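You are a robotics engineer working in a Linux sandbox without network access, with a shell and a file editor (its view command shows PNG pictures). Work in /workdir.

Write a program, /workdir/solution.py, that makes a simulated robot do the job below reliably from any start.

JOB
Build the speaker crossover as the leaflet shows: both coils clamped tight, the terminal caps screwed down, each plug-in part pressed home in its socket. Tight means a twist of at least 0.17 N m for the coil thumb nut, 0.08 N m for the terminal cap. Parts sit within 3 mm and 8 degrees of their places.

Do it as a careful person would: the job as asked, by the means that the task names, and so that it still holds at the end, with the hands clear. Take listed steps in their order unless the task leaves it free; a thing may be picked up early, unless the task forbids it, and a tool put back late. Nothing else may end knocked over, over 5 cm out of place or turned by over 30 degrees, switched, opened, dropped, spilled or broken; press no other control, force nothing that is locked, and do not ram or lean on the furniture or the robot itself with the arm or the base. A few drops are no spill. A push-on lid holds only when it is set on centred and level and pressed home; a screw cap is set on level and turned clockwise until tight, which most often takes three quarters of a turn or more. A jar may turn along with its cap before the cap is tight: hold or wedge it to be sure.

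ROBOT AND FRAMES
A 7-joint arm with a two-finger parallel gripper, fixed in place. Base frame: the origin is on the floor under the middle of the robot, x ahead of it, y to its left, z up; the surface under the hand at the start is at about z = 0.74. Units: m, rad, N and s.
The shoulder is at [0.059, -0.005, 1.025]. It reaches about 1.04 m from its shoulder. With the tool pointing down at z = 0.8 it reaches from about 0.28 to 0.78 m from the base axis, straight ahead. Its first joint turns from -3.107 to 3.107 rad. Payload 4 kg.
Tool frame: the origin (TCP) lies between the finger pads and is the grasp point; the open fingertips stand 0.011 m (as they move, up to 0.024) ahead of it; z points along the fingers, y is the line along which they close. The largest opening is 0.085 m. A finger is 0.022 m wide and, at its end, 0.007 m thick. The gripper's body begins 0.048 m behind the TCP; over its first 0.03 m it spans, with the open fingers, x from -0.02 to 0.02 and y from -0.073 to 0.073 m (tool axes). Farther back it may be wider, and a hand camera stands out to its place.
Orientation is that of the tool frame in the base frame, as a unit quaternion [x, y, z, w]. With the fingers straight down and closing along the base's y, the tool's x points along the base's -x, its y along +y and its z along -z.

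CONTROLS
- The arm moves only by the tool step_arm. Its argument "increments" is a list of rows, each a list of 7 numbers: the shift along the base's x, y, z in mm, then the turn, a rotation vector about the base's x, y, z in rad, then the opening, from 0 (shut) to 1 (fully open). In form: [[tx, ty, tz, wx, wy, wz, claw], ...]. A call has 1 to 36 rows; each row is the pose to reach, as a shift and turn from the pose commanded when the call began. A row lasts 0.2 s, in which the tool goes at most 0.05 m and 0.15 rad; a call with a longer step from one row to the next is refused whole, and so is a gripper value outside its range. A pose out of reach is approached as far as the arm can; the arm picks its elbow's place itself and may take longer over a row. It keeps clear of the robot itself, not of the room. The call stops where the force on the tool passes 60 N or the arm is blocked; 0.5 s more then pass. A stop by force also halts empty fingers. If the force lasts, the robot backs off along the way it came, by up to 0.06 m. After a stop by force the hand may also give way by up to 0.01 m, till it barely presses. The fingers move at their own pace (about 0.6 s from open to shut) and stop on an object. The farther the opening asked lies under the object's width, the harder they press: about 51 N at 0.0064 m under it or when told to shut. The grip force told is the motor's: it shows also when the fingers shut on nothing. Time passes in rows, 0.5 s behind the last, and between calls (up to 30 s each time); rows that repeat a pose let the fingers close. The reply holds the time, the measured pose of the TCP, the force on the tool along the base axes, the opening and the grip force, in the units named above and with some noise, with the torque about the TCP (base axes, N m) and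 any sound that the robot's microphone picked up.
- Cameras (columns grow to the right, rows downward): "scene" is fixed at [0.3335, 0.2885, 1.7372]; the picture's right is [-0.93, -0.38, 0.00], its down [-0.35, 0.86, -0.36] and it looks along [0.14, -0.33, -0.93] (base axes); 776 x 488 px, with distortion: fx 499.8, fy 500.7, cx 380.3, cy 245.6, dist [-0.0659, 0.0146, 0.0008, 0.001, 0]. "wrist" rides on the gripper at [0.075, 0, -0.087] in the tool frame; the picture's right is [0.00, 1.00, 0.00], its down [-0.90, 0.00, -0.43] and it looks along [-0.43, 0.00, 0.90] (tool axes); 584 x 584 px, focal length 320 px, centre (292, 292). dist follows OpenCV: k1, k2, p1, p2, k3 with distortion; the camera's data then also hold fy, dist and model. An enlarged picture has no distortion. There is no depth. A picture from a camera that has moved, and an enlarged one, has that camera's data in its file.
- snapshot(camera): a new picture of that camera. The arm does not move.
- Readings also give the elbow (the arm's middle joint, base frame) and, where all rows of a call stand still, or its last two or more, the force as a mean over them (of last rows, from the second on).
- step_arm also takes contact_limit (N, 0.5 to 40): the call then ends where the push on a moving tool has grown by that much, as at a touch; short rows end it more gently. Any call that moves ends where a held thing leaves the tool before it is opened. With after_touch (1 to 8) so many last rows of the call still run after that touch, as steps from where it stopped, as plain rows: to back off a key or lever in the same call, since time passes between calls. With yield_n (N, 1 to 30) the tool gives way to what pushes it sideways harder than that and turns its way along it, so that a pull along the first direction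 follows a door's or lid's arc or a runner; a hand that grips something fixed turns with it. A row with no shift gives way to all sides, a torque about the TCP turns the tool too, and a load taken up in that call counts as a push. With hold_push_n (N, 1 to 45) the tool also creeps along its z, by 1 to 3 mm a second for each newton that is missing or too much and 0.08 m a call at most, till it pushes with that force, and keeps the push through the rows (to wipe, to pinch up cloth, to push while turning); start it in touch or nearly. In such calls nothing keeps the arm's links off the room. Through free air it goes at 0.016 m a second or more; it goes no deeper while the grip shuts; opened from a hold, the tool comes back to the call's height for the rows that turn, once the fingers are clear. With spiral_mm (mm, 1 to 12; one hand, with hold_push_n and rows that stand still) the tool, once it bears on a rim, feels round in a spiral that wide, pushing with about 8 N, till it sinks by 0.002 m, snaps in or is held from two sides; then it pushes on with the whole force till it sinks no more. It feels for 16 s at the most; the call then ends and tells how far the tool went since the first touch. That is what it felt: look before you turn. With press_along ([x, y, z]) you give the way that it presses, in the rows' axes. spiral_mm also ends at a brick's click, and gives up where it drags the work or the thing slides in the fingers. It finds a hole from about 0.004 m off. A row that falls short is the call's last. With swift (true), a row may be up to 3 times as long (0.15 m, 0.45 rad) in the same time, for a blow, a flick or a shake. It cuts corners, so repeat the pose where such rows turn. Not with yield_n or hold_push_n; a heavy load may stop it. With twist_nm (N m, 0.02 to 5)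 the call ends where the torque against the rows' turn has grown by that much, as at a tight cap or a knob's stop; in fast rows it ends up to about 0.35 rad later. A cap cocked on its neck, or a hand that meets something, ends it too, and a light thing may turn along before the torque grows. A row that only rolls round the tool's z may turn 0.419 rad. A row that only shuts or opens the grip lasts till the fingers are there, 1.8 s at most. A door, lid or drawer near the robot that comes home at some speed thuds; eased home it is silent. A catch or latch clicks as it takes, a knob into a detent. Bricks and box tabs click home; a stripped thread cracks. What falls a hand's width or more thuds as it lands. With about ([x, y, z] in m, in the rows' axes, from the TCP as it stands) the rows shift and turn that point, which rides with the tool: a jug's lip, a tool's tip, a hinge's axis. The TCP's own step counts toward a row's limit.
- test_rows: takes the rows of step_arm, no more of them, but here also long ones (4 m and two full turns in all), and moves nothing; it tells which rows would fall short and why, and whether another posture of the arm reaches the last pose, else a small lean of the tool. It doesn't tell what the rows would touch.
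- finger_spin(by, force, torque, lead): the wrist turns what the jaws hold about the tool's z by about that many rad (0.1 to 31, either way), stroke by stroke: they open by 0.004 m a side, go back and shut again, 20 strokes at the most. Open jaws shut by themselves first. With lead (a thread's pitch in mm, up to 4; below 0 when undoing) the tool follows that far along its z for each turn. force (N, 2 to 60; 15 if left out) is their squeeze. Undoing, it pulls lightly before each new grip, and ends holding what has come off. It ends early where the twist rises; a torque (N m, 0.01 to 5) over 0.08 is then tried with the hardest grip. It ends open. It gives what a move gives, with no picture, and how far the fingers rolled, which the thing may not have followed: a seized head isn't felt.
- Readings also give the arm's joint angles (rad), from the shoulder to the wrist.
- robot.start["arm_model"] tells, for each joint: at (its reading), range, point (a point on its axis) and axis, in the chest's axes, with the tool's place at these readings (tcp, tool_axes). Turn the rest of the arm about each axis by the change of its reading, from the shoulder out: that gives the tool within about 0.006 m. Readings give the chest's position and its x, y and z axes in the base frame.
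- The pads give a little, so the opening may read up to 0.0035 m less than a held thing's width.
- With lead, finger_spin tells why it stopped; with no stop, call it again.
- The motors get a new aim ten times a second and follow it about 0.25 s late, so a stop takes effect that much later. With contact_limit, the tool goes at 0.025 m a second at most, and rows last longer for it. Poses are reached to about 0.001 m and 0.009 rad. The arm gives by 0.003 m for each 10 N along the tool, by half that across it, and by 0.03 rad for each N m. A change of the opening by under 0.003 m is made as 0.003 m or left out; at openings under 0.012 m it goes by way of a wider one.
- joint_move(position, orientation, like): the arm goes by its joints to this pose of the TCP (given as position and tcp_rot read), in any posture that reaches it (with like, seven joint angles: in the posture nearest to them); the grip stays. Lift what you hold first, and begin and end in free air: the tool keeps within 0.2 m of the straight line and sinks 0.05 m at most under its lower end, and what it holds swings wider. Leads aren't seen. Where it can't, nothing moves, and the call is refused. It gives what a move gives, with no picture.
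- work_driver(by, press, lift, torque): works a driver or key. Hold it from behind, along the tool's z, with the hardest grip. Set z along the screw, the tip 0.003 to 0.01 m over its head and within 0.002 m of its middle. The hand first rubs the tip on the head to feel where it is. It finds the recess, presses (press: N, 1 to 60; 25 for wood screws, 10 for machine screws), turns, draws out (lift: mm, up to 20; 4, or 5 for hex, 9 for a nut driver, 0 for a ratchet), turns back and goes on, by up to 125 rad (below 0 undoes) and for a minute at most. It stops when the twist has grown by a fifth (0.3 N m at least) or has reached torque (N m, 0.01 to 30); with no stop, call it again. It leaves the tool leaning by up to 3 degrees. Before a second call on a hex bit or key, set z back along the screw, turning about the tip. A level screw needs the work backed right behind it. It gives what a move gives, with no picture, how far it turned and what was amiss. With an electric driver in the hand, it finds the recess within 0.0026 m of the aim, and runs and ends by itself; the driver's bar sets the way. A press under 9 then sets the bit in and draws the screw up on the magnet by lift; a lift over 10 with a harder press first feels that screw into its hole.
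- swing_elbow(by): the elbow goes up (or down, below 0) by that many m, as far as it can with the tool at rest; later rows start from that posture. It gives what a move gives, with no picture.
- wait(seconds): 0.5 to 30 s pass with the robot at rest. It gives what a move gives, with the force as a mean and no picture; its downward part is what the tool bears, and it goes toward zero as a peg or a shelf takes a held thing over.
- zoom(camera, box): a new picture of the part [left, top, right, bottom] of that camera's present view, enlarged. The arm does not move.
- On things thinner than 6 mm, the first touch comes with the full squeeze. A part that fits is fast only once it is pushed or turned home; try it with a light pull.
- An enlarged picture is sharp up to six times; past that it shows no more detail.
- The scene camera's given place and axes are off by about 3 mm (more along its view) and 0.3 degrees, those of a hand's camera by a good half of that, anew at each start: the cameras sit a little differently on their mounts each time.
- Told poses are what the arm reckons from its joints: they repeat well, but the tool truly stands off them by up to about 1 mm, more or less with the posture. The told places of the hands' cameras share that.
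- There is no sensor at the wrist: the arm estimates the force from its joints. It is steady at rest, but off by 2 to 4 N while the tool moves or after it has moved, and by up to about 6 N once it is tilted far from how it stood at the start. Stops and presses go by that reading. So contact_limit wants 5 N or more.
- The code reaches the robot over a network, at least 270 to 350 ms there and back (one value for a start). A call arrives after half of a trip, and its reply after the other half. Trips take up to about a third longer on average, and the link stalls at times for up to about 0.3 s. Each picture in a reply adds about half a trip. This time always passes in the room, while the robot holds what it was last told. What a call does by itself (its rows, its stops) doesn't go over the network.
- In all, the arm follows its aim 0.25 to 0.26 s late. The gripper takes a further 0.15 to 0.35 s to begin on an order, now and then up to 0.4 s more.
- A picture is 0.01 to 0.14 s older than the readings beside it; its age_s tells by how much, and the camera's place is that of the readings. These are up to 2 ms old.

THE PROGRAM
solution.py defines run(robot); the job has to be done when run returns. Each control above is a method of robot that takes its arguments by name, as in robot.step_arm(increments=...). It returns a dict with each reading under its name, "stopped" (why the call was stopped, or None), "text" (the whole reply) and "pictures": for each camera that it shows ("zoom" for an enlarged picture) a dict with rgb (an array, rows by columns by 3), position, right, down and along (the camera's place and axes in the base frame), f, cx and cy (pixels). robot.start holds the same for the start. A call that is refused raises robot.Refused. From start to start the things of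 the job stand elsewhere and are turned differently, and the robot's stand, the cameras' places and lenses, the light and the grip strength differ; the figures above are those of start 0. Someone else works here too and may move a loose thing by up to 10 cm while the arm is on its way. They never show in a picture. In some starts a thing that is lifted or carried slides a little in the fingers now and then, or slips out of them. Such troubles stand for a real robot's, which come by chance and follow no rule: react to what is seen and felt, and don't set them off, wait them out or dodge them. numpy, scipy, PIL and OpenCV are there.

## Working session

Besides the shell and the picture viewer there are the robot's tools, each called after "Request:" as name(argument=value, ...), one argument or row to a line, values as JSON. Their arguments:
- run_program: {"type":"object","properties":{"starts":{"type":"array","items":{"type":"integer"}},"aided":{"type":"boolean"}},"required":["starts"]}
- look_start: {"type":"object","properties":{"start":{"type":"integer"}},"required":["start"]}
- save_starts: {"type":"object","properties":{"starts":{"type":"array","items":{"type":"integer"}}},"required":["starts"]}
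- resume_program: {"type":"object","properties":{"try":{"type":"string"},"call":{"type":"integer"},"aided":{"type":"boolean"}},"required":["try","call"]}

Start 0 reads:
time: 0.0
position: [0.4824, -0.2503, 1.0074]
tcp_rot: [0.0, 1.0, 0.0, 0.0]
wrist_force: [0.0, 0.0, 0.0]
wrist_torque: [0.0, 0.0, 0.0]
width: 0.0852
gripper_force: 0.0
joint angles: [-0.154, 0.503, 0.627, 1.396, -0.295, 1.335, -2.353]
elbow: [0.263, -0.038, 1.3921]
chest position: [0.0002, -0.0001, 1.0248]
chest axes: [[1.0, -0.0002, 0.0], [0.0002, 1.0, 0.0], [0.0, 0.0, 1.0]]
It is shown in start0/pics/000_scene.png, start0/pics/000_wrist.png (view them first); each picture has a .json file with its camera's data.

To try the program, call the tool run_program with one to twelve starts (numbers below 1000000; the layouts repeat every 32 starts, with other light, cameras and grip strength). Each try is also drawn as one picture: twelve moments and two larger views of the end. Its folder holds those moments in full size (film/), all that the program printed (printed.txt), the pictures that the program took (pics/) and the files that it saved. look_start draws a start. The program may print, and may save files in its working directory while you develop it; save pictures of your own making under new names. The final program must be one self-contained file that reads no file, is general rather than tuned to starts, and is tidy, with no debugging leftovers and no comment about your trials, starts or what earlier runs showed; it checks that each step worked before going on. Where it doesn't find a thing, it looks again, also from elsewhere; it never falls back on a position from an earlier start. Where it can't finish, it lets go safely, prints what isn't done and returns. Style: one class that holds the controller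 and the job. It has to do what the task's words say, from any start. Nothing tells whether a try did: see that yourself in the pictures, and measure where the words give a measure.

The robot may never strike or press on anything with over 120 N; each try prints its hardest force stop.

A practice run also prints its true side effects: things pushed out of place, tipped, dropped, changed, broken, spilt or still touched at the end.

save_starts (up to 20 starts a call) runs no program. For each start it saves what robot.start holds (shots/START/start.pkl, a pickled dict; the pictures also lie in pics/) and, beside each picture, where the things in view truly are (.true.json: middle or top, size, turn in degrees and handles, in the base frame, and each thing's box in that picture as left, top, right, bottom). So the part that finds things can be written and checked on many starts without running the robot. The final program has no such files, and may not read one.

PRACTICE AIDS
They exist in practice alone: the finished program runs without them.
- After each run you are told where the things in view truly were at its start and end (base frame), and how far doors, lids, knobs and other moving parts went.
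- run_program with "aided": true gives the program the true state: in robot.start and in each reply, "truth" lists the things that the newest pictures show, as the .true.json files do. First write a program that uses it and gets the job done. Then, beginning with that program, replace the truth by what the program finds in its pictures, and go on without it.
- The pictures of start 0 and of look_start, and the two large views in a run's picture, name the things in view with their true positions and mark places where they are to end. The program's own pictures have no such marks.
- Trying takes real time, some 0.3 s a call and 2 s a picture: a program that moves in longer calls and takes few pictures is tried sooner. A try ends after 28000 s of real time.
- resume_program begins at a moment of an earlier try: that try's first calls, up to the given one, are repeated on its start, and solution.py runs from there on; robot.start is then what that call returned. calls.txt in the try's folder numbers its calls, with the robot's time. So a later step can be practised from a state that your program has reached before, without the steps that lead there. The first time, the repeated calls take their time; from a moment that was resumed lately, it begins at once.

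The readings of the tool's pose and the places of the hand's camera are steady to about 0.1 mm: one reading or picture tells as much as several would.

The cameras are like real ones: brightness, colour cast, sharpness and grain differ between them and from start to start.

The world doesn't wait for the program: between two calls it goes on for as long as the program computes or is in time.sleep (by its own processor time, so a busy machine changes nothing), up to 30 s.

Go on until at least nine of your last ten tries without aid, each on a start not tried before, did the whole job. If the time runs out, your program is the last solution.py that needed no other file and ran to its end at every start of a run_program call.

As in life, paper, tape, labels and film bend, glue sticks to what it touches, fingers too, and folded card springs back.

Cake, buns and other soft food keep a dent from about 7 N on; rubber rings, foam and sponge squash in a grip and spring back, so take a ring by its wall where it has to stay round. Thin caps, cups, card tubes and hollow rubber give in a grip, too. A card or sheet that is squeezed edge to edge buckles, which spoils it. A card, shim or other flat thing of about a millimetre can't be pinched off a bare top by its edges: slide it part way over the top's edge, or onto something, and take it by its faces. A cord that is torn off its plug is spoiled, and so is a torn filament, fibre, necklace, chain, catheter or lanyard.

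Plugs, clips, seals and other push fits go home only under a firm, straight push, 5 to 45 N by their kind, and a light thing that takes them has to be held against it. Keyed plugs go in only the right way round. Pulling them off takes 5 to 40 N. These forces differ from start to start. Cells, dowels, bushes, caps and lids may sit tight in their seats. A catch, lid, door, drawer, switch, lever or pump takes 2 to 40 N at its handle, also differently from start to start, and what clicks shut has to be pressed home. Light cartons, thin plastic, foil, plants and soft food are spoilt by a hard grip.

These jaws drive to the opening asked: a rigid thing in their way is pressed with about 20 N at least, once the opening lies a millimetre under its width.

```bash
cd /workdir; ls -laR . | head -50; cat start0/pics/*.json; nproc; free -g; python3 -c "import cv2, numpy, scipy; print(cv2.__version__, numpy.__version__, scipy.__version__)"
```

```text
.:
total 16
drwxr-xr-x  4 agent agent 4096 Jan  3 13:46 .
drwxr-xr-x 22 root  root  4096 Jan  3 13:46 ..
drwxr-xr-x  2 agent agent 4096 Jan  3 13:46 pics
drwxr-xr-x  3 agent agent 4096 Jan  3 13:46 start0

./pics:
total 8
drwxr-xr-x 2 agent agent 4096 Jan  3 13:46 .
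drwxr-xr-x 4 agent agent 4096 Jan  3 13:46 ..

./start0:
total 12
drwxr-xr-x 3 agent agent 4096 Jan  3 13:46 .
drwxr-xr-x 4 agent agent 4096 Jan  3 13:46 ..
drwxr-xr-x 2 agent agent 4096 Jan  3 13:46 pics

./start0/pics:
total 976
drwxr-xr-x 2 agent agent   4096 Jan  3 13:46 .
drwxr-xr-x 3 agent agent   4096 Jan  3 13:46 ..
-rw-r--r-- 1 agent agent    273 Jan  1  1970 000_scene.json
-rw-r--r-- 1 agent agent 543988 Jan  1  1970 000_scene.png
-rw-r--r-- 1 agent agent    190 Jan  1  1970 000_wrist.json
-rw-r--r-- 1 agent agent 434419 Jan  1  1970 000_wrist.png
{"position": [0.3335, 0.2885, 1.7372], "right": [-0.9259, -0.3778, 0.0], "down": [-0.3523, 0.8636, -0.3607], "along": [0.1363, -0.334, -0.9327], "f": 499.8, "cx": 380.3, "cy": 245.6, "fy": 500.7, "dist": [-0.0659, 0.0146, 0.0008, 0.001, 0], "model": "radial", "age_s": 0.1}{"position": [0.4076, -0.2503, 1.0948], "right": [0.0, 1.0, -0.0023], "down": [0.903, 0.001, 0.4296], "along": [0.4296, -0.002, -0.903], "f": 319.6, "cx": 292.0, "cy": 292.0, "age_s": 0.124}2
               total        used        free      shared  buff/cache   available
Mem:               3           0           3           0           0           3
Swap:              0           0           0
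4.12.0 2.3.5 1.16.1
```

View /workdir/start0/pics/000_scene.png

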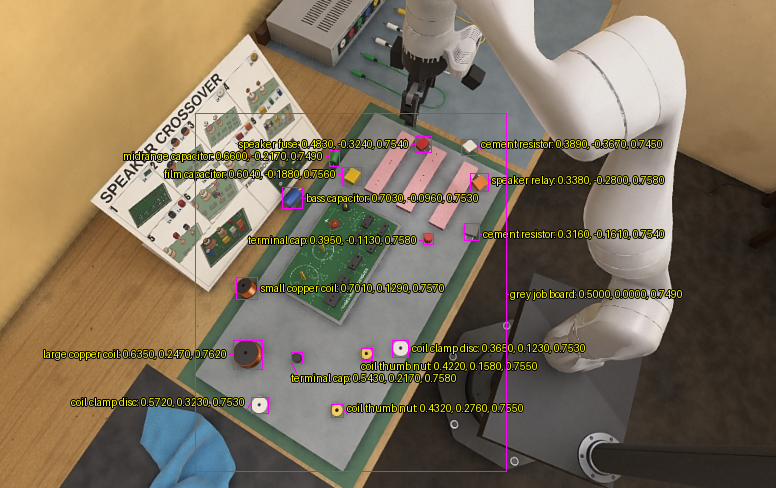

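View /workdir/start0/pics/000_wrist.png

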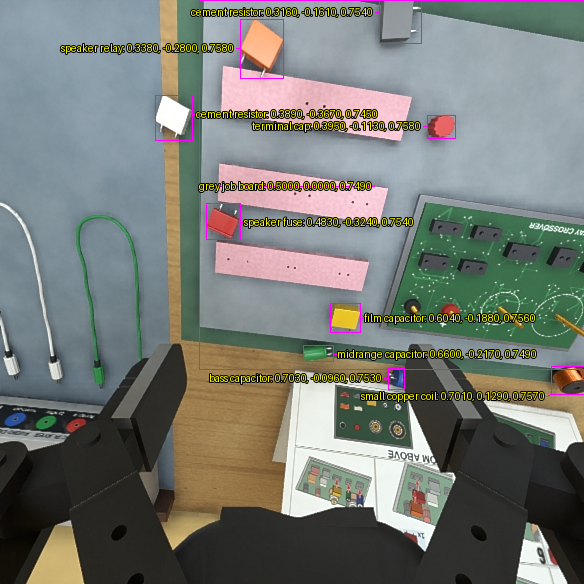

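Request:
save_starts(
  starts=[0,1,2,3,4,5,6,7,8,9,10,11],
)

```text
shots/0: start.pkl, pics/000_scene.true.json, pics/000_wrist.true.json
shots/1: start.pkl, pics/000_scene.true.json, pics/000_wrist.true.json
shots/2: start.pkl, pics/000_scene.true.json, pics/000_wrist.true.json
shots/3: start.pkl, pics/000_scene.true.json, pics/000_wrist.true.json
shots/4: start.pkl, pics/000_scene.true.json, pics/000_wrist.true.json
shots/5: start.pkl, pics/000_scene.true.json, pics/000_wrist.true.json
shots/6: start.pkl, pics/000_scene.true.json, pics/000_wrist.true.json
shots/7: start.pkl, pics/000_scene.true.json, pics/000_wrist.true.json
shots/8: start.pkl, pics/000_scene.true.json, pics/000_wrist.true.json
shots/9: start.pkl, pics/000_scene.true.json, pics/000_wrist.true.json
shots/10: start.pkl, pics/000_scene.true.json, pics/000_wrist.true.json
shots/11: start.pkl, pics/000_scene.true.json, pics/000_wrist.true.json
```

```bash
cd /workdir; cat > solution.py <<'EOF'
import numpy as np
def run(robot):
    print({k:v for k,v in robot.start.items() if k not in ('pictures',)})
    for box in ([85,30,345,290],[90,130,220,260],[150,30,280,160],[200,80,330,210],[160,170,290,300],[280,190,410,330],[320,120,500,260],[220,300,420,430]):
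        r=robot.zoom(camera='scene',box=box)
        print(r['text'])
        print({k:(v if k!='rgb' else v.shape) for k,v in r['pictures']['zoom'].items()})
EOF
```

```text
(no output)
```

Request:
run_program(
  starts=[0],
  aided=true,
)

```text
start 0: the program ran to its end; ended at 4 s after 8 calls; force stops 0; side effects: none; picture: runs/002_start0/film.png
truly, at the start (base frame, m): large copper coil middle [0.635, 0.247, 0.762], turned 157.0 degrees; coil clamp disc middle [0.572, 0.323, 0.753], turned 9.0 degrees; small copper coil middle [0.701, 0.129, 0.757], turned 11.0 degrees; coil clamp disc middle [0.365, 0.123, 0.753], turned -20.0 degrees; coil thumb nut middle [0.422, 0.158, 0.755], turned 3.0 degrees; coil thumb nut middle [0.432, 0.276, 0.755], turned 4.0 degrees; terminal cap middle [0.395, -0.113, 0.758], turned -135.0 degrees; terminal cap middle [0.543, 0.217, 0.758], turned 73.0 degrees; bass capacitor middle [0.703, -0.096, 0.753], turned -16.0 degrees; midrange capacitor middle [0.66, -0.217, 0.749], turned 9.0 degrees; film capacitor middle [0.604, -0.188, 0.756], turned -99.0 degrees; cement resistor middle [0.389, -0.367, 0.745], turned -118.0 degrees; cement resistor middle [0.316, -0.161, 0.754], turned 3.0 degrees; speaker relay middle [0.338, -0.28, 0.758], turned -121.0 degrees; speaker fuse middle [0.483, -0.324, 0.754], turned 65.0 degrees; grey job board middle [0.5, 0.0, 0.749], turned -98.0 degrees
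truly, at the end (base frame, m): large copper coil middle [0.635, 0.247, 0.762], turned 157.0 degrees; coil clamp disc middle [0.572, 0.323, 0.753], turned 9.0 degrees; small copper coil middle [0.701, 0.129, 0.757], turned 11.0 degrees; coil clamp disc middle [0.365, 0.123, 0.753], turned -20.0 degrees; coil thumb nut middle [0.422, 0.158, 0.755], turned 3.0 degrees; coil thumb nut middle [0.432, 0.276, 0.755], turned 4.0 degrees; terminal cap middle [0.395, -0.113, 0.758], turned -135.0 degrees; terminal cap middle [0.543, 0.217, 0.758], turned 73.0 degrees; bass capacitor middle [0.703, -0.096, 0.753], turned -16.0 degrees; midrange capacitor middle [0.66, -0.217, 0.749], turned 9.0 degrees; film capacitor middle [0.604, -0.188, 0.756], turned -99.0 degrees; cement resistor middle [0.389, -0.367, 0.745], turned -118.0 degrees; cement resistor middle [0.316, -0.161, 0.754], turned 3.0 degrees; speaker relay middle [0.338, -0.28, 0.758], turned -121.0 degrees; speaker fuse middle [0.483, -0.324, 0.754], turned 65.0 degrees; grey job board middle [0.5, 0.0, 0.749], turned -98.0 degrees
s': [[-1.0, -0.0002, 0.0], [-0.0002, 1.0, -0.0009], [0.0, -0.0009, -1.0]]}}
1.81 times; it has an f, cx and cy of its own
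{'position': array([0.3335, 0.2885, 1.7372]), 'right': array([-0.9259, -0.3778,  0.    ]), 'down': array([-0.3523,  0.8636, -0.3607]), 'along': array([ 0.1363, -0.334 , -0.9327]), 'f': 907.1, 'cx': 697.8, 'cy': 405.1, 'age_s': 0.11, 'rgb': (487, 776, 3)}
3.66 times; it has an f, cx and cy of its own
{'position': array([0.3335, 0.2885, 1.7372]), 'right': array([-0.9259, -0.3778,  0.    ]), 'down': array([-0.3523,  0.8636, -0.3607]), 'along': array([ 0.1363, -0.334 , -0.9327]), 'f': 1828.2, 'cx': 1229.1, 'cy': 434.1, 'age_s': 0.125, 'rgb': (487, 776, 3)}
3.60 times; it has an f, cx and cy of its own
{'position': array([0.3335, 0.2885, 1.7372]), 'right': array([-0.9259, -0.3778,  0.    ]), 'down': array([-0.3523,  0.8636, -0.3607]), 'along': array([ 0.1363, -0.334 , -0.9327]), 'f': 1799.1, 'cx': 995.7, 'cy': 796.5, 'age_s': 0.098, 'rgb': (487, 776, 3)}
3.67 times; it has an f, cx and cy of its own
{'position': array([0.3335, 0.2885, 1.7372]), 'right': array([-0.9259, -0.3778,  0.    ]), 'down': array([-0.3523,  0.8636, -0.3607]), 'along': array([ 0.1363, -0.334 , -0.9327]), 'f': 1836.5, 'cx': 817.6, 'cy': 617.9, 'age_s': 0.113, 'rgb': (487, 776, 3)}
3.70 times; it has an f, cx and cy of its own
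{'position': array([0.3335, 0.2885, 1.7372]), 'right': array([-0.9259, -0.3778,  0.    ]), 'down': array([-0.3523,  0.8636, -0.3607]), 'along': array([ 0.1363, -0.334 , -0.9327]), 'f': 1849.7, 'cx': 969.6, 'cy': 283.8, 'age_s': 0.095, 'rgb': (487, 776, 3)}
3.47 times; it has an f, cx and cy of its own
{'position': array([0.3335, 0.2885, 1.7372]), 'right': array([-0.9259, -0.3778,  0.    ]), 'down': array([-0.3523,  0.8636, -0.3607]), 'along': array([ 0.1363, -0.334 , -0.9327]), 'f': 1735.1, 'cx': 511.4, 'cy': 193.6, 'age_s': 0.101, 'rgb': (487, 776, 3)}
3.46 times; it has an f, cx and cy of its own
{'position': array([0.3335, 0.2885, 1.7372]), 'right': array([-0.9259, -0.3778,  0.    ]), 'down': array([-0.3523,  0.8636, -0.3607]), 'along': array([ 0.1363, -0.334 , -0.9327]), 'f': 1730.9, 'cx': 284.2, 'cy': 437.5, 'age_s': 0.117, 'rgb': (487, 776, 3)}
3.68 times; it has an f, cx and cy of its own
{'position': array([0.3335, 0.2885, 1.7372]), 'right': array([-0.9259, -0.3778,  0.    ]), 'down': array([-0.3523,  0.8636, -0.3607]), 'along': array([ 0.1363, -0.334 , -0.9327]), 'f': 1837.6, 'cx': 614.0, 'cy': -199.8, 'age_s': 0.119, 'rgb': (487, 776, 3)}
```

```bash
cd /workdir; ls -R runs/002_start0; head -c 5000 runs/002_start0/printed.txt; echo; cat shots/0/pics/000_scene.true.json
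```

```text
runs/002_start0:
calls.txt
film
film.png
pics
printed.txt
solution.py

runs/002_start0/film:
00_0s.png
01_0s.png
02_0s.png
03_0s.png
04_0s.png
05_0s.png
06_4s.png
07_4s.png
08_4s.png
09_4s.png
10_4s.png
11_4s.png

runs/002_start0/pics:
000_scene.json
000_scene.png
000_wrist.json
000_wrist.png
001_zoom.json
001_zoom.png
002_zoom.json
002_zoom.png
003_zoom.json
003_zoom.png
004_zoom.json
004_zoom.png
005_zoom.json
005_zoom.png
006_zoom.json
006_zoom.png
007_zoom.json
007_zoom.png
008_zoom.json
008_zoom.png
{'stopped': None, 'text': 'time: 0.0\nposition: [0.4824, -0.2503, 1.0074]\ntcp_rot: [0.0, 1.0, 0.0, 0.0]\nwrist_force: [0.0, 0.0, 0.0]\nwrist_torque: [0.0, 0.0, 0.0]\nwidth: 0.0852\ngripper_force: 0.0\njoint angles: [-0.154, 0.503, 0.627, 1.396, -0.295, 1.335, -2.353]\nelbow: [0.263, -0.038, 1.3921]\nchest position: [0.0002, -0.0001, 1.0248]\nchest axes: [[1.0, -0.0002, 0.0], [0.0002, 1.0, 0.0], [0.0, 0.0, 1.0]]', 'time': 0.0, 'position': [0.4824, -0.2503, 1.0074], 'tcp_rot': [0.0, 1.0, 0.0, 0.0], 'wrist_force': [0.0, 0.0, 0.0], 'wrist_torque': [0.0, 0.0, 0.0], 'width': 0.0852, 'gripper_force': 0.0, 'joint angles': [-0.154, 0.503, 0.627, 1.396, -0.295, 1.335, -2.353], 'elbow': [0.263, -0.038, 1.3921], 'chest position': [0.0002, -0.0001, 1.0248], 'chest axes': [[1.0, -0.0002, 0.0], [0.0002, 1.0, 0.0], [0.0, 0.0, 1.0]], 'truth': [{'name': 'large copper coil', 'centre': [0.635, 0.247, 0.762], 'size': [0.052, 0.052, 0.026], 'yaw': 157.0, 'tilt': 0, 'foot_top_z': [0.749, 0.775]}, {'name': 'coil clamp disc', 'centre': [0.572, 0.323, 0.753], 'size': [0.03, 0.03, 0.008], 'yaw': 9.0, 'tilt': 0, 'foot_top_z': [0.749, 0.757]}, {'name': 'small copper coil', 'centre': [0.701, 0.129, 0.757], 'size': [0.038, 0.038, 0.022], 'yaw': 11.0, 'tilt': 19, 'foot_top_z': [0.738, 0.775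]}, {'name': 'coil clamp disc', 'centre': [0.365, 0.123, 0.753], 'size': [0.03, 0.03, 0.008], 'yaw': -20.0, 'tilt': 0, 'foot_top_z': [0.749, 0.757]}, {'name': 'coil thumb nut', 'centre': [0.422, 0.158, 0.755], 'size': [0.022, 0.022, 0.012], 'yaw': 3.0, 'tilt': 0, 'foot_top_z': [0.749, 0.761]}, {'name': 'coil thumb nut', 'centre': [0.432, 0.276, 0.755], 'size': [0.022, 0.022, 0.012], 'yaw': 4.0, 'tilt': 0, 'foot_top_z': [0.749, 0.761]}, {'name': 'terminal cap', 'centre': [0.395, -0.113, 0.758], 'size': [0.018, 0.018, 0.018], 'yaw': -135.0, 'tilt': 0, 'foot_top_z': [0.749, 0.767]}, {'name': 'terminal cap', 'centre': [0.543, 0.217, 0.758], 'size': [0.018, 0.018, 0.018], 'yaw': 73.0, 'tilt': 0, 'foot_top_z': [0.749, 0.767]}, {'name': 'bass capacitor', 'centre': [0.703, -0.096, 0.753], 'size': [0.025, 0.025, 0.048], 'yaw': -16.0, 'tilt': 90, 'foot_top_z': [0.737, 0.768]}, {'name': 'midrange capacitor', 'centre': [0.66, -0.217, 0.749], 'size': [0.018, 0.018, 0.038], 'yaw': 9.0, 'tilt': 90, 'foot_top_z': [0.736, 0.761]}, {'name': 'film capacitor', 'centre': [0.604, -0.188, 0.756], 'size': [0.031, 0.015, 0.033], 'yaw': -99.0, 'tilt': 90, 'foot_top_z': [0.749, 0.764]}, {'name': 'cement resistor', 'centre': [0.389, -0.367, 0.745], 'size': [0.026, 0.011, 0.032], 'yaw': -118.0, 'tilt': 90, 'foot_top_z': [0.74, 0.751]}, {'name': 'cement resistor', 'centre': [0.316, -0.161, 0.754], 'size': [0.026, 0.011, 0.032], 'yaw': 3.0, 'tilt': 90, 'foot_top_z': [0.749, 0.76]}, {'name': 'speaker relay', 'centre': [0.338, -0.28, 0.758], 'size': [0.028, 0.013, 0.033], 'yaw': -121.0, 'tilt': 99, 'foot_top_z': [0.749, 0.767]}, {'name': 'speaker fuse', 'centre': [0.483, -0.324, 0.754], 'size': [0.03, 0.01, 0.03], 'yaw': 65.0, 'tilt': 88, 'foot_top_z': [0.748, 0.76]}, {'name': 'grey job board', 'centre':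 [0.5, 0.0, 0.749], 'size': [0.7, 0.34, 0.019], 'yaw': -98.0, 'tilt': 0, 'foot_top_z': [0.74, 0.759]}], 'arm_model': {'at': [-0.15289, 0.50265, 0.62657, 1.39626, -0.29409, 1.33588, -2.35305], 'range': [[-3.05433, 3.05433], [-2.19911, 2.19911], [-3.05433, 3.05433], [0.03491, 2.53073], [-3.05433, 3.05433], [-2.04204, 2.04204], [-3.05433, 3.05433]], 'point': [[0.06, 0.0, -0.1284], [0.0592, -0.0053, 0.0], [0.1584, -0.027, 0.1843], [0.2626, -0.0379, 0.3669], [0.4095, -0.1771, 0.3167], [0.4823, -0.25, 0.2921], [0.4824, -0.25, 0.1247]], 'axis': [[0.0, 0.0, 1.0], [0.1522, 0.9883, 0.0], [-0.4762, 0.0733, -0.8763], [0.6312, 0.7223, -0.2826], [-0.6856, 0.6899, 0.2322], [0.7092, 0.705, -0.0006], [0.0, 0.0009, 1.0]], 'slides': [False, False, False, False, False, False, False], 'tcp': [0.4824, -0.2502, -0.0174], 'tool_axes': [[-1.0, -0.0002, 0.0], [-0.0002, 1.0, -0.0009], [0.0, -0.0009, -1.0]]}}
1.81 times; it has an f, cx and cy of its own
{'position': array([0.3335, 0.2885, 1.7372]), 'right': array([-0.9259, -0.3778,  0.    ]), 'down': array([-0.3523,  0.8636, -0.3607]), 'along': array([ 0.1363, -0.334 , -0.9327]), 'f': 907.1, 'cx': 697.8, 'cy': 405.1, 'age_s': 0.11, 'rgb': (487, 776, 3)}
3.66 times; it has an f, cx and cy of its own
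{'position': array([0.3335, 0.2885, 1.7372]), 'right': array([-0.9259, -0.3778,  0.    ]), 'down': array([-0.3523,  0.8636, -0.3607]), 'along': array([ 0.1363, -0.334 , -0.9327]), 'f': 1828.2, 'cx': 1229.1, 'cy': 434.1, 'age_s': 0.125, 'rgb': (487, 776, 3)}
3.60 times; it has an f, cx and cy of its own
{'position': array([0.3335, 0.2885, 1.7372]), 'right': array([-0.9259, -0.3778,  0.    ]), 'down': array([-0.3523,  0.8636, -0.3607]), 'along': array([ 0.1363, -0.334 , -0.9327]), 'f': 1799.1, 'cx': 995.7, 'cy': 796.5, 'age_s': 0.098, 'rgb': (487, 776, 3)}
3.67 times; it has an f, cx and cy of its own
{'position': array([0.3335, 0.2885, 1.7372]), 'right': array([-0.9259
{"time_s": 0.0, "things": [{"name": "large copper coil", "centre": [0.635, 0.247, 0.762], "size": [0.052, 0.052, 0.026], "yaw": 157.0, "tilt": 0, "foot_top_z": [0.749, 0.775], "box": [233, 340, 262, 369]}, {"name": "coil clamp disc", "centre": [0.572, 0.323, 0.753], "size": [0.03, 0.03, 0.008], "yaw": 9.0, "tilt": 0, "foot_top_z": [0.749, 0.757], "box": [251, 397, 268, 413]}, {"name": "small copper coil", "centre": [0.701, 0.129, 0.757], "size": [0.038, 0.038, 0.022], "yaw": 11.0, "tilt": 19, "foot_top_z": [0.738, 0.775], "box": [236, 277, 257, 299]}, {"name": "coil clamp disc", "centre": [0.365, 0.123, 0.753], "size": [0.03, 0.03, 0.008], "yaw": -20.0, "tilt": 0, "foot_top_z": [0.749, 0.757], "box": [392, 340, 408, 357]}, {"name": "coil thumb nut", "centre": [0.422, 0.158, 0.755], "size": [0.022, 0.022, 0.012], "yaw": 3.0, "tilt": 0, "foot_top_z": [0.749, 0.761], "box": [361, 348, 372, 360]}, {"name": "coil thumb nut", "centre": [0.432, 0.276, 0.755], "size": [0.022, 0.022, 0.012], "yaw": 4.0, "tilt": 0, "foot_top_z": [0.749, 0.761], "box": [331, 404, 343, 417]}, {"name": "terminal cap", "centre": [0.395,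 -0.113, 0.758], "size": [0.018, 0.018, 0.018], "yaw": -135.0, "tilt": 0, "foot_top_z": [0.749, 0.767], "box": [423, 233, 433, 244]}, {"name": "terminal cap", "centre": [0.543, 0.217, 0.758], "size": [0.018, 0.018, 0.018], "yaw": 73.0, "tilt": 0, "foot_top_z": [0.749, 0.767], "box": [291, 352, 302, 363]}, {"name": "bass capacitor", "centre": [0.703, -0.096, 0.753], "size": [0.025, 0.025, 0.048], "yaw": -16.0, "tilt": 90, "foot_top_z": [0.737, 0.768], "box": [282, 187, 302, 208]}, {"name": "midrange capacitor", "centre": [0.66, -0.217, 0.749], "size": [0.018, 0.018, 0.038], "yaw": 9.0, "tilt": 90, "foot_top_z": [0.736, 0.761], "box": [329, 150, 339, 166]}, {"name": "film capacitor", "centre": [0.604, -0.188, 0.756], "size": [0.031, 0.015, 0.033], "yaw": -99.0, "tilt": 90, "foot_top_z": [0.749, 0.764], "box": [342, 167, 361, 185]}, {"name": "cement resistor", "centre": [0.389, -0.367, 0.745], "size": [0.026, 0.011, 0.032], "yaw": -118.0, "tilt": 90, "foot_top_z": [0.74, 0.751], "box": [461, 139, 477, 155]}, {"name": "cement resistor", "centre": [0.316, -0.161, 0.754], "size": [0.026, 0.011, 0.032], "yaw": 3.0, "tilt": 90, "foot_top_z": [0.749, 0.76], "box": [464, 223, 479, 240]}, {"name": "speaker relay", "centre": [0.338, -0.28, 0.758], "size": [0.028, 0.013, 0.033], "yaw": -121.0, "tilt": 99, "foot_top_z": [0.749, 0.767], "box": [470, 173, 488, 191]}, {"name": "speaker fuse", "centre": [0.483, -0.324, 0.754], "size": [0.03, 0.01, 0.03], "yaw": 65.0, "tilt": 88, "foot_top_z": [0.748, 0.76], "box": [415, 136, 431, 152]}, {"name": "grey job board", "centre": [0.5, 0.0, 0.749], "size": [0.7, 0.34, 0.019], "yaw": -98.0, "tilt": 0, "foot_top_z": [0.74, 0.759], "box": [195, 113, 506, 471]}]}
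```

View /workdir/runs/002_start0/pics/001_zoom.png

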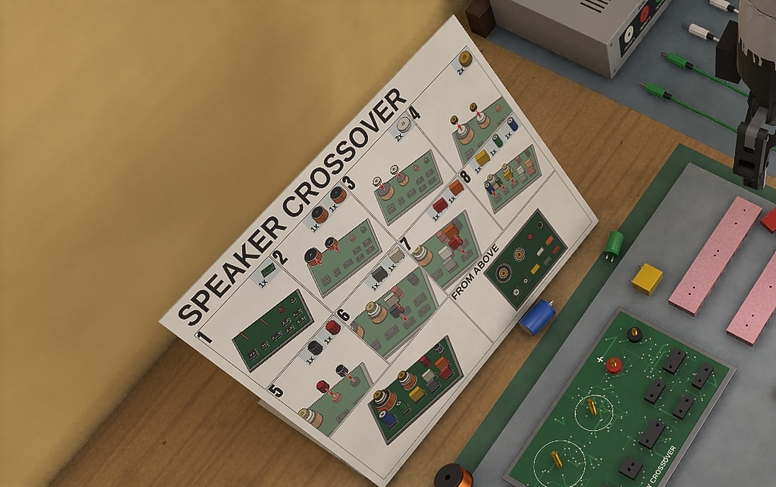

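View /workdir/runs/002_start0/pics/006_zoom.png

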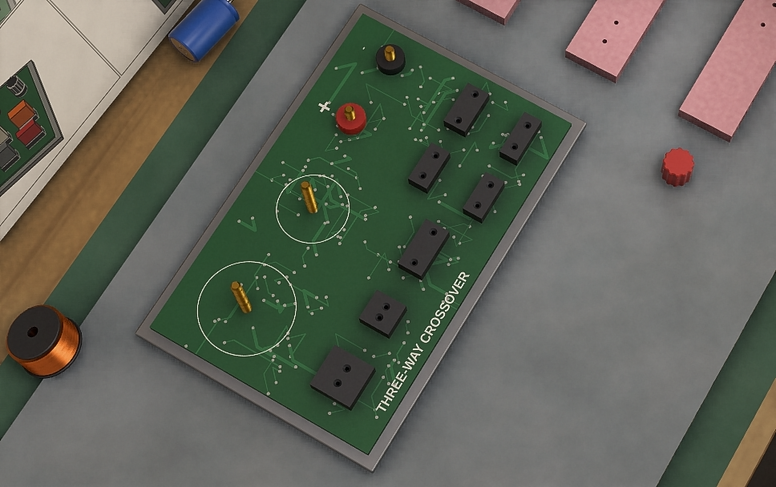

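View /workdir/runs/002_start0/pics/007_zoom.png

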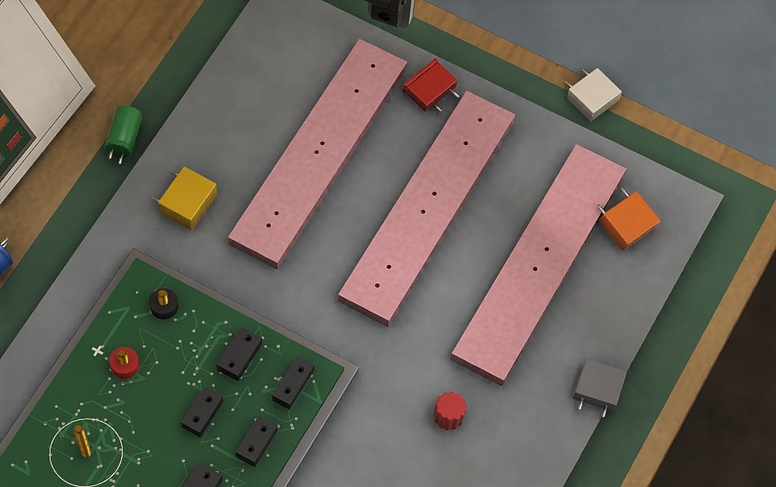

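View /workdir/runs/002_start0/film.png

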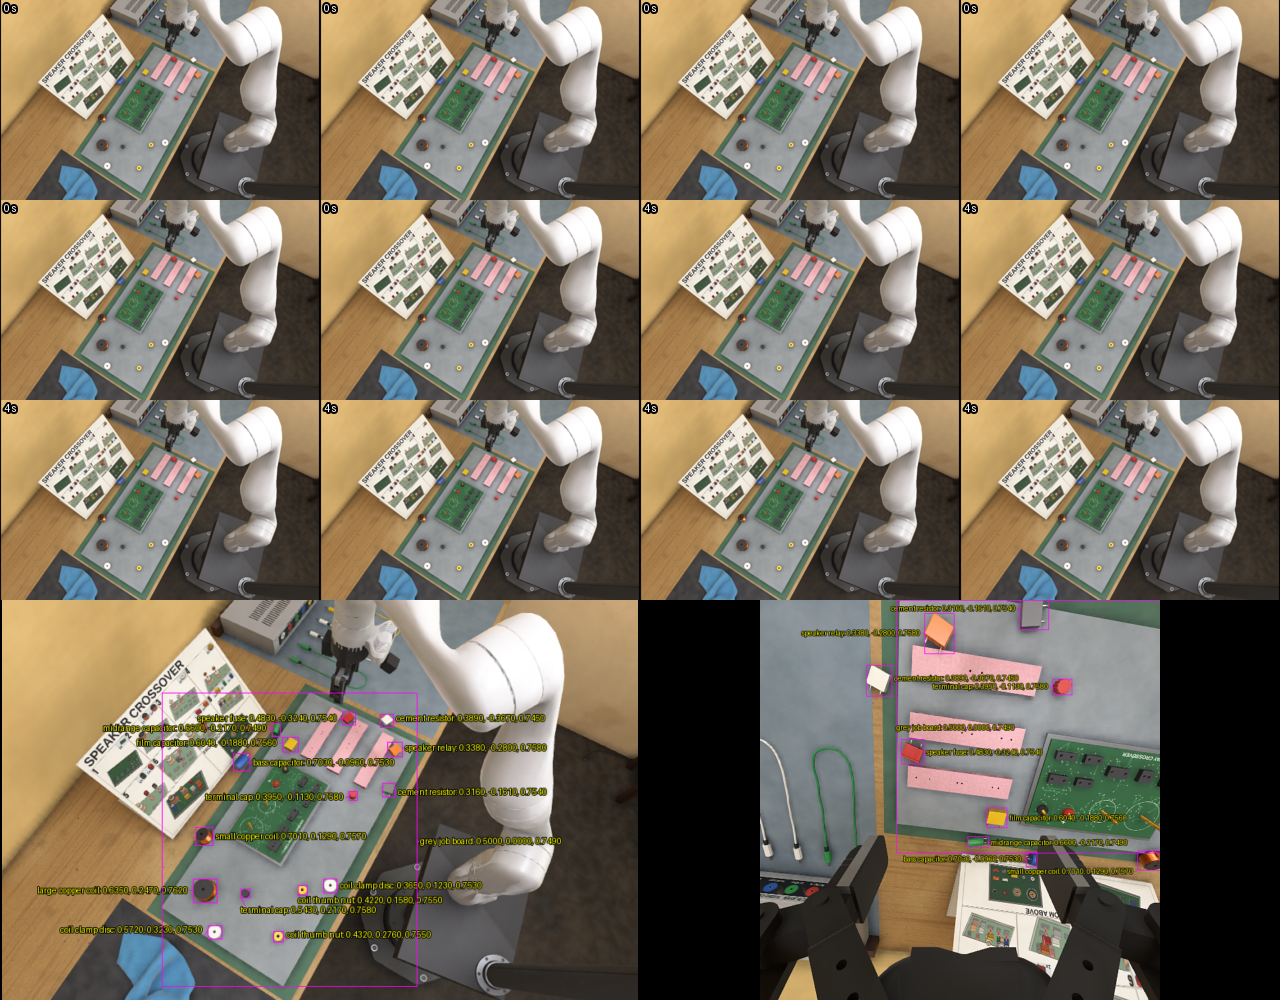

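```bash
cd /workdir; python3 - <<'EOF'
import json,pickle,numpy as np
from PIL import Image
ims=[]
for s in range(12):
    d=pickle.load(open(f'shots/{s}/start.pkl','rb'))
    t=json.load(open(f'shots/{s}/pics/000_scene.true.json'))
    print('---',s,d['position'],d['pictures']['scene']['position'],d['pictures']['scene']['rgb'].shape, d['chest position'])
    if s<6:
      for th in t['things']:
        print('  ',th['name'],th['centre'],th['size'],th['yaw'],th['tilt'],th['foot_top_z'])
    ims.append(d['pictures']['scene']['rgb'])
for k in range(3):
    g=np.vstack([np.hstack([np.array(Image.fromarray(i).resize((776,488))) for i in ims[4*k+2*r:4*k+2*r+2]]) for r in range(2)])
    Image.fromarray(g).save(f'pics/grid{k}.png')
EOF
```

```text
--- 0 [0.4824, -0.2503, 1.0074] [0.3335 0.2885 1.7372] (488, 776, 3) [0.0002, -0.0001, 1.0248]
   large copper coil [0.635, 0.247, 0.762] [0.052, 0.052, 0.026] 157.0 0 [0.749, 0.775]
   coil clamp disc [0.572, 0.323, 0.753] [0.03, 0.03, 0.008] 9.0 0 [0.749, 0.757]
   small copper coil [0.701, 0.129, 0.757] [0.038, 0.038, 0.022] 11.0 19 [0.738, 0.775]
   coil clamp disc [0.365, 0.123, 0.753] [0.03, 0.03, 0.008] -20.0 0 [0.749, 0.757]
   coil thumb nut [0.422, 0.158, 0.755] [0.022, 0.022, 0.012] 3.0 0 [0.749, 0.761]
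   coil thumb nut [0.432, 0.276, 0.755] [0.022, 0.022, 0.012] 4.0 0 [0.749, 0.761]
   terminal cap [0.395, -0.113, 0.758] [0.018, 0.018, 0.018] -135.0 0 [0.749, 0.767]
   terminal cap [0.543, 0.217, 0.758] [0.018, 0.018, 0.018] 73.0 0 [0.749, 0.767]
   bass capacitor [0.703, -0.096, 0.753] [0.025, 0.025, 0.048] -16.0 90 [0.737, 0.768]
   midrange capacitor [0.66, -0.217, 0.749] [0.018, 0.018, 0.038] 9.0 90 [0.736, 0.761]
   film capacitor [0.604, -0.188, 0.756] [0.031, 0.015, 0.033] -99.0 90 [0.749, 0.764]
   cement resistor [0.389, -0.367, 0.745] [0.026, 0.011, 0.032] -118.0 90 [0.74, 0.751]
   cement resistor [0.316, -0.161, 0.754] [0.026, 0.011, 0.032] 3.0 90 [0.749, 0.76]
   speaker relay [0.338, -0.28, 0.758] [0.028, 0.013, 0.033] -121.0 99 [0.749, 0.767]
   speaker fuse [0.483, -0.324, 0.754] [0.03, 0.01, 0.03] 65.0 88 [0.748, 0.76]
   grey job board [0.5, 0.0, 0.749] [0.7, 0.34, 0.019] -98.0 0 [0.74, 0.759]
--- 1 [0.4476, -0.1043, 1.0952] [0.2121 0.2612 1.7636] (488, 776, 3) [0.0, 0.0001, 1.0247]
   large copper coil [0.69, 0.313, 0.762] [0.052, 0.052, 0.026] 5.0 0 [0.749, 0.775]
   coil clamp disc [0.417, 0.481, 0.753] [0.03, 0.03, 0.008] -86.0 0 [0.749, 0.757]
   small copper coil [0.725, 0.38, 0.76] [0.038, 0.038, 0.022] -164.0 0 [0.749, 0.771]
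   coil clamp disc [0.567, 0.41, 0.753] [0.03, 0.03, 0.008] 153.0 0 [0.749, 0.757]
   coil thumb nut [0.591, 0.456, 0.755] [0.022, 0.022, 0.012] -107.0 0 [0.749, 0.761]
   coil thumb nut [0.384, 0.154, 0.755] [0.022, 0.022, 0.012] 38.0 0 [0.749, 0.761]
   terminal cap [0.45, 0.254, 0.758] [0.018, 0.018, 0.018] 55.0 0 [0.749, 0.767]
   terminal cap [0.451, 0.364, 0.758] [0.018, 0.018, 0.018] 150.0 0 [0.749, 0.767]
   bass capacitor [0.783, 0.283, 0.753] [0.025, 0.025, 0.048] 37.0 90 [0.739, 0.766]
   midrange capacitor [0.565, -0.023, 0.758] [0.018, 0.018, 0.038] -31.0 90 [0.749, 0.767]
   film capacitor [0.643, -0.111, 0.756] [0.031, 0.015, 0.033] -145.0 90 [0.749, 0.764]
   cement resistor [0.622, -0.179, 0.754] [0.026, 0.011, 0.032] -108.0 90 [0.749, 0.76]
   cement resistor [0.662, -0.192, 0.754] [0.026, 0.011, 0.032] 7.0 90 [0.749, 0.76]
   speaker relay [0.354, -0.017, 0.753] [0.028, 0.013, 0.033] -171.0 96 [0.74, 0.766]
   speaker fuse [0.38, 0.055, 0.754] [0.03, 0.01, 0.03] 56.0 88 [0.748, 0.76]
   grey job board [0.547, 0.154, 0.749] [0.7, 0.34, 0.019] -95.0 0 [0.74, 0.759]
--- 2 [0.2763, 0.3555, 1.0384] [0.2603 0.0457 1.8071] (488, 776, 3) [-0.0001, 0.0001, 1.0247]
   large copper coil [0.61, 0.277, 0.762] [0.052, 0.052, 0.026] -6.0 0 [0.749, 0.775]
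   coil clamp disc [0.743, 0.419, 0.753] [0.03, 0.03, 0.008] -86.0 0 [0.749, 0.757]
   small copper coil [0.724, 0.364, 0.76] [0.038, 0.038, 0.022] -148.0 0 [0.749, 0.771]
   coil clamp disc [0.368, 0.024, 0.753] [0.03, 0.03, 0.008] 13.0 0 [0.749, 0.757]
   coil thumb nut [0.467, 0.226, 0.755] [0.022, 0.022, 0.012] -128.0 0 [0.749, 0.761]
   coil thumb nut [0.45, 0.414, 0.755] [0.022, 0.022, 0.012] 166.0 0 [0.749, 0.761]
   terminal cap [0.525, 0.366, 0.758] [0.018, 0.018, 0.018] 29.0 0 [0.749, 0.767]
   terminal cap [0.45, -0.153, 0.758] [0.018, 0.018, 0.018] 166.0 0 [0.749, 0.767]
   bass capacitor [0.609, -0.154, 0.761] [0.025, 0.025, 0.048] 21.0 90 [0.749, 0.774]
   midrange capacitor [0.67, -0.113, 0.758] [0.018, 0.018, 0.038] 38.0 90 [0.749, 0.767]
   film capacitor [0.612, -0.221, 0.756] [0.031, 0.015, 0.033] -139.0 90 [0.749, 0.764]
   cement resistor [0.412, -0.031, 0.754] [0.026, 0.011, 0.032] -81.0 90 [0.749, 0.76]
   cement resistor [0.382, 0.116, 0.754] [0.026, 0.011, 0.032] 17.0 90 [0.749, 0.76]
   speaker relay [0.472, 0.13, 0.755] [0.028, 0.013, 0.033] 16.0 90 [0.749, 0.762]
   speaker fuse [0.531, -0.144, 0.754] [0.03, 0.01, 0.03] 18.0 88 [0.748, 0.76]
--- 3 [0.3225, 0.3791, 1.0108] [ 0.2222 -0.0319  1.7356] (488, 776, 3) [-0.0001, -0.0001, 1.0248]
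   large copper coil [0.682, 0.38, 0.762] [0.052, 0.052, 0.026] -120.0 0 [0.749, 0.775]
   coil clamp disc [0.501, 0.451, 0.753] [0.03, 0.03, 0.008] 90.0 0 [0.749, 0.757]
   small copper coil [0.769, 0.347, 0.755] [0.038, 0.038, 0.022] -37.0 14 [0.738, 0.773]
   coil clamp disc [0.391, 0.367, 0.744] [0.03, 0.03, 0.008] 120.0 0 [0.74, 0.748]
   coil thumb nut [0.587, 0.364, 0.755] [0.022, 0.022, 0.012] -85.0 0 [0.749, 0.761]
   coil thumb nut [0.441, 0.459, 0.755] [0.022, 0.022, 0.012] -173.0 0 [0.749, 0.761]
   terminal cap [0.501, 0.249, 0.758] [0.018, 0.018, 0.018] 178.0 0 [0.749, 0.767]
   terminal cap [0.459, 0.273, 0.758] [0.018, 0.018, 0.018] 70.0 0 [0.749, 0.767]
   bass capacitor [0.759, 0.017, 0.753] [0.025, 0.025, 0.048] -131.0 90 [0.735, 0.77]
   midrange capacitor [0.663, -0.068, 0.758] [0.018, 0.018, 0.038] -1.0 90 [0.747, 0.769]
   film capacitor [0.678, -0.129, 0.756] [0.031, 0.015, 0.033] 169.0 90 [0.749, 0.764]
   cement resistor [0.449, -0.104, 0.767] [0.026, 0.011, 0.032] 63.0 0 [0.751, 0.783]
   cement resistor [0.452, -0.18, 0.754] [0.026, 0.011, 0.032] 168.0 90 [0.749, 0.76]
   speaker relay [0.383, 0.054, 0.755] [0.028, 0.013, 0.033] 82.0 90 [0.749, 0.762]
   speaker fuse [0.439, 0.147, 0.754] [0.03, 0.01, 0.03] 122.0 88 [0.748, 0.76]
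   grey job board [0.551, 0.13, 0.749] [0.7, 0.34, 0.019] -97.0 0 [0.74, 0.759]
--- 4 [0.3203, 0.3295, 1.0656] [ 0.2562 -0.0972  1.7518] (488, 776, 3) [0.0, -0.0001, 1.0246]
   large copper coil [0.526, 0.368, 0.762] [0.052, 0.052, 0.026] -52.0 0 [0.749, 0.775]
   coil clamp disc [0.433, 0.409, 0.753] [0.03, 0.03, 0.008] 104.0 0 [0.749, 0.757]
   small copper coil [0.614, 0.379, 0.76] [0.038, 0.038, 0.022] -44.0 0 [0.749, 0.771]
   coil clamp disc [0.346, 0.324, 0.753] [0.03, 0.03, 0.008] -96.0 0 [0.749, 0.757]
   coil thumb nut [0.374, 0.224, 0.755] [0.022, 0.022, 0.012] -13.0 0 [0.749, 0.761]
   coil thumb nut [0.599, 0.522, 0.755] [0.022, 0.022, 0.012] -84.0 0 [0.749, 0.761]
   terminal cap [0.511, -0.047, 0.758] [0.018, 0.018, 0.018] 37.0 0 [0.749, 0.767]
   terminal cap [0.4, 0.442, 0.758] [0.018, 0.018, 0.018] -173.0 0 [0.749, 0.767]
   bass capacitor [0.704, 0.167, 0.76] [0.025, 0.025, 0.048] -25.0 110 [0.737, 0.783]
   midrange capacitor [0.723, 0.138, 0.749] [0.018, 0.018, 0.038] 24.0 90 [0.736, 0.761]
   film capacitor [0.692, 0.021, 0.756] [0.031, 0.015, 0.033] 128.0 90 [0.749, 0.764]
   cement resistor [0.404, -0.046, 0.754] [0.026, 0.011, 0.032] 134.0 90 [0.749, 0.76]
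   cement resistor [0.714, -0.114, 0.754] [0.026, 0.011, 0.032] -65.0 90 [0.749, 0.76]
   speaker relay [0.52, -0.117, 0.755] [0.028, 0.013, 0.033] 56.0 90 [0.749, 0.762]
   speaker fuse [0.409, 0.004, 0.754] [0.03, 0.01, 0.03] -159.0 88 [0.748, 0.76]
   grey job board [0.523, 0.178, 0.749] [0.7, 0.34, 0.019] -81.0 0 [0.74, 0.759]
--- 5 [0.5157, 0.1711, 0.9881] [0.1187 0.1804 2.0641] (488, 776, 3) [-0.0002, 0.0001, 1.0249]
   large copper coil [0.592, 0.477, 0.762] [0.052, 0.052, 0.026] -79.0 0 [0.749, 0.775]
   coil clamp disc [0.376, 0.359, 0.753] [0.03, 0.03, 0.008] 158.0 0 [0.749, 0.757]
   small copper coil [0.685, 0.415, 0.76] [0.038, 0.038, 0.022] 134.0 0 [0.749, 0.771]
   coil clamp disc [0.469, 0.176, 0.753] [0.03, 0.03, 0.008] 110.0 0 [0.749, 0.757]
   coil thumb nut [0.406, 0.457, 0.755] [0.022, 0.022, 0.012] 71.0 0 [0.749, 0.761]
   coil thumb nut [0.536, 0.329, 0.755] [0.022, 0.022, 0.012] -102.0 0 [0.749, 0.761]
   terminal cap [0.436, 0.114, 0.758] [0.018, 0.018, 0.018] -122.0 0 [0.749, 0.767]
   terminal cap [0.372, 0.287, 0.758] [0.018, 0.018, 0.018] -52.0 0 [0.749, 0.767]
   bass capacitor [0.736, -0.075, 0.761] [0.025, 0.025, 0.048] -18.0 90 [0.749, 0.774]
   midrange capacitor [0.766, 0.061, 0.752] [0.018, 0.018, 0.038] 72.0 98 [0.737, 0.766]
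   film capacitor [0.641, -0.094, 0.756] [0.031, 0.015, 0.033] -2.0 90 [0.749, 0.764]
   cement resistor [0.441, 0.294, 0.754] [0.026, 0.011, 0.032] -111.0 90 [0.749, 0.76]
   cement resistor [0.439, -0.026, 0.754] [0.026, 0.011, 0.032] 87.0 90 [0.749, 0.76]
   speaker relay [0.649, -0.137, 0.755] [0.028, 0.013, 0.033] 82.0 90 [0.749, 0.762]
   speaker fuse [0.412, -0.04, 0.748] [0.03, 0.01, 0.03] -49.0 100 [0.74, 0.756]
   grey job board [0.558, 0.176, 0.749] [0.7, 0.34, 0.019] -79.0 0 [0.74, 0.759]
--- 6 [0.2595, 0.395, 1.0083] [0.043  0.2112 2.1415] (488, 776, 3) [0.0, 0.0002, 1.0247]
--- 7 [0.542, 0.0396, 1.0045] [0.1766 0.2565 1.7511] (488, 776, 3) [-0.0001, 0.0, 1.0249]
--- 8 [0.4189, 0.1914, 1.0021] [ 0.2638 -0.1214  1.7663] (488, 776, 3) [0.0, 0.0, 1.0247]
--- 9 [0.4586, 0.0736, 1.026] [0.3633 0.0732 1.8279] (488, 776, 3) [-0.0001, -0.0, 1.0248]
--- 10 [0.1505, 0.4011, 0.999] [ 0.3596 -0.361   1.4217] (488, 776, 3) [-0.0, 0.0, 1.0247]
--- 11 [0.4299, -0.1616, 1.074] [0.1579 0.1766 1.8133] (488, 776, 3) [0.0002, -0.0001, 1.0248]
```

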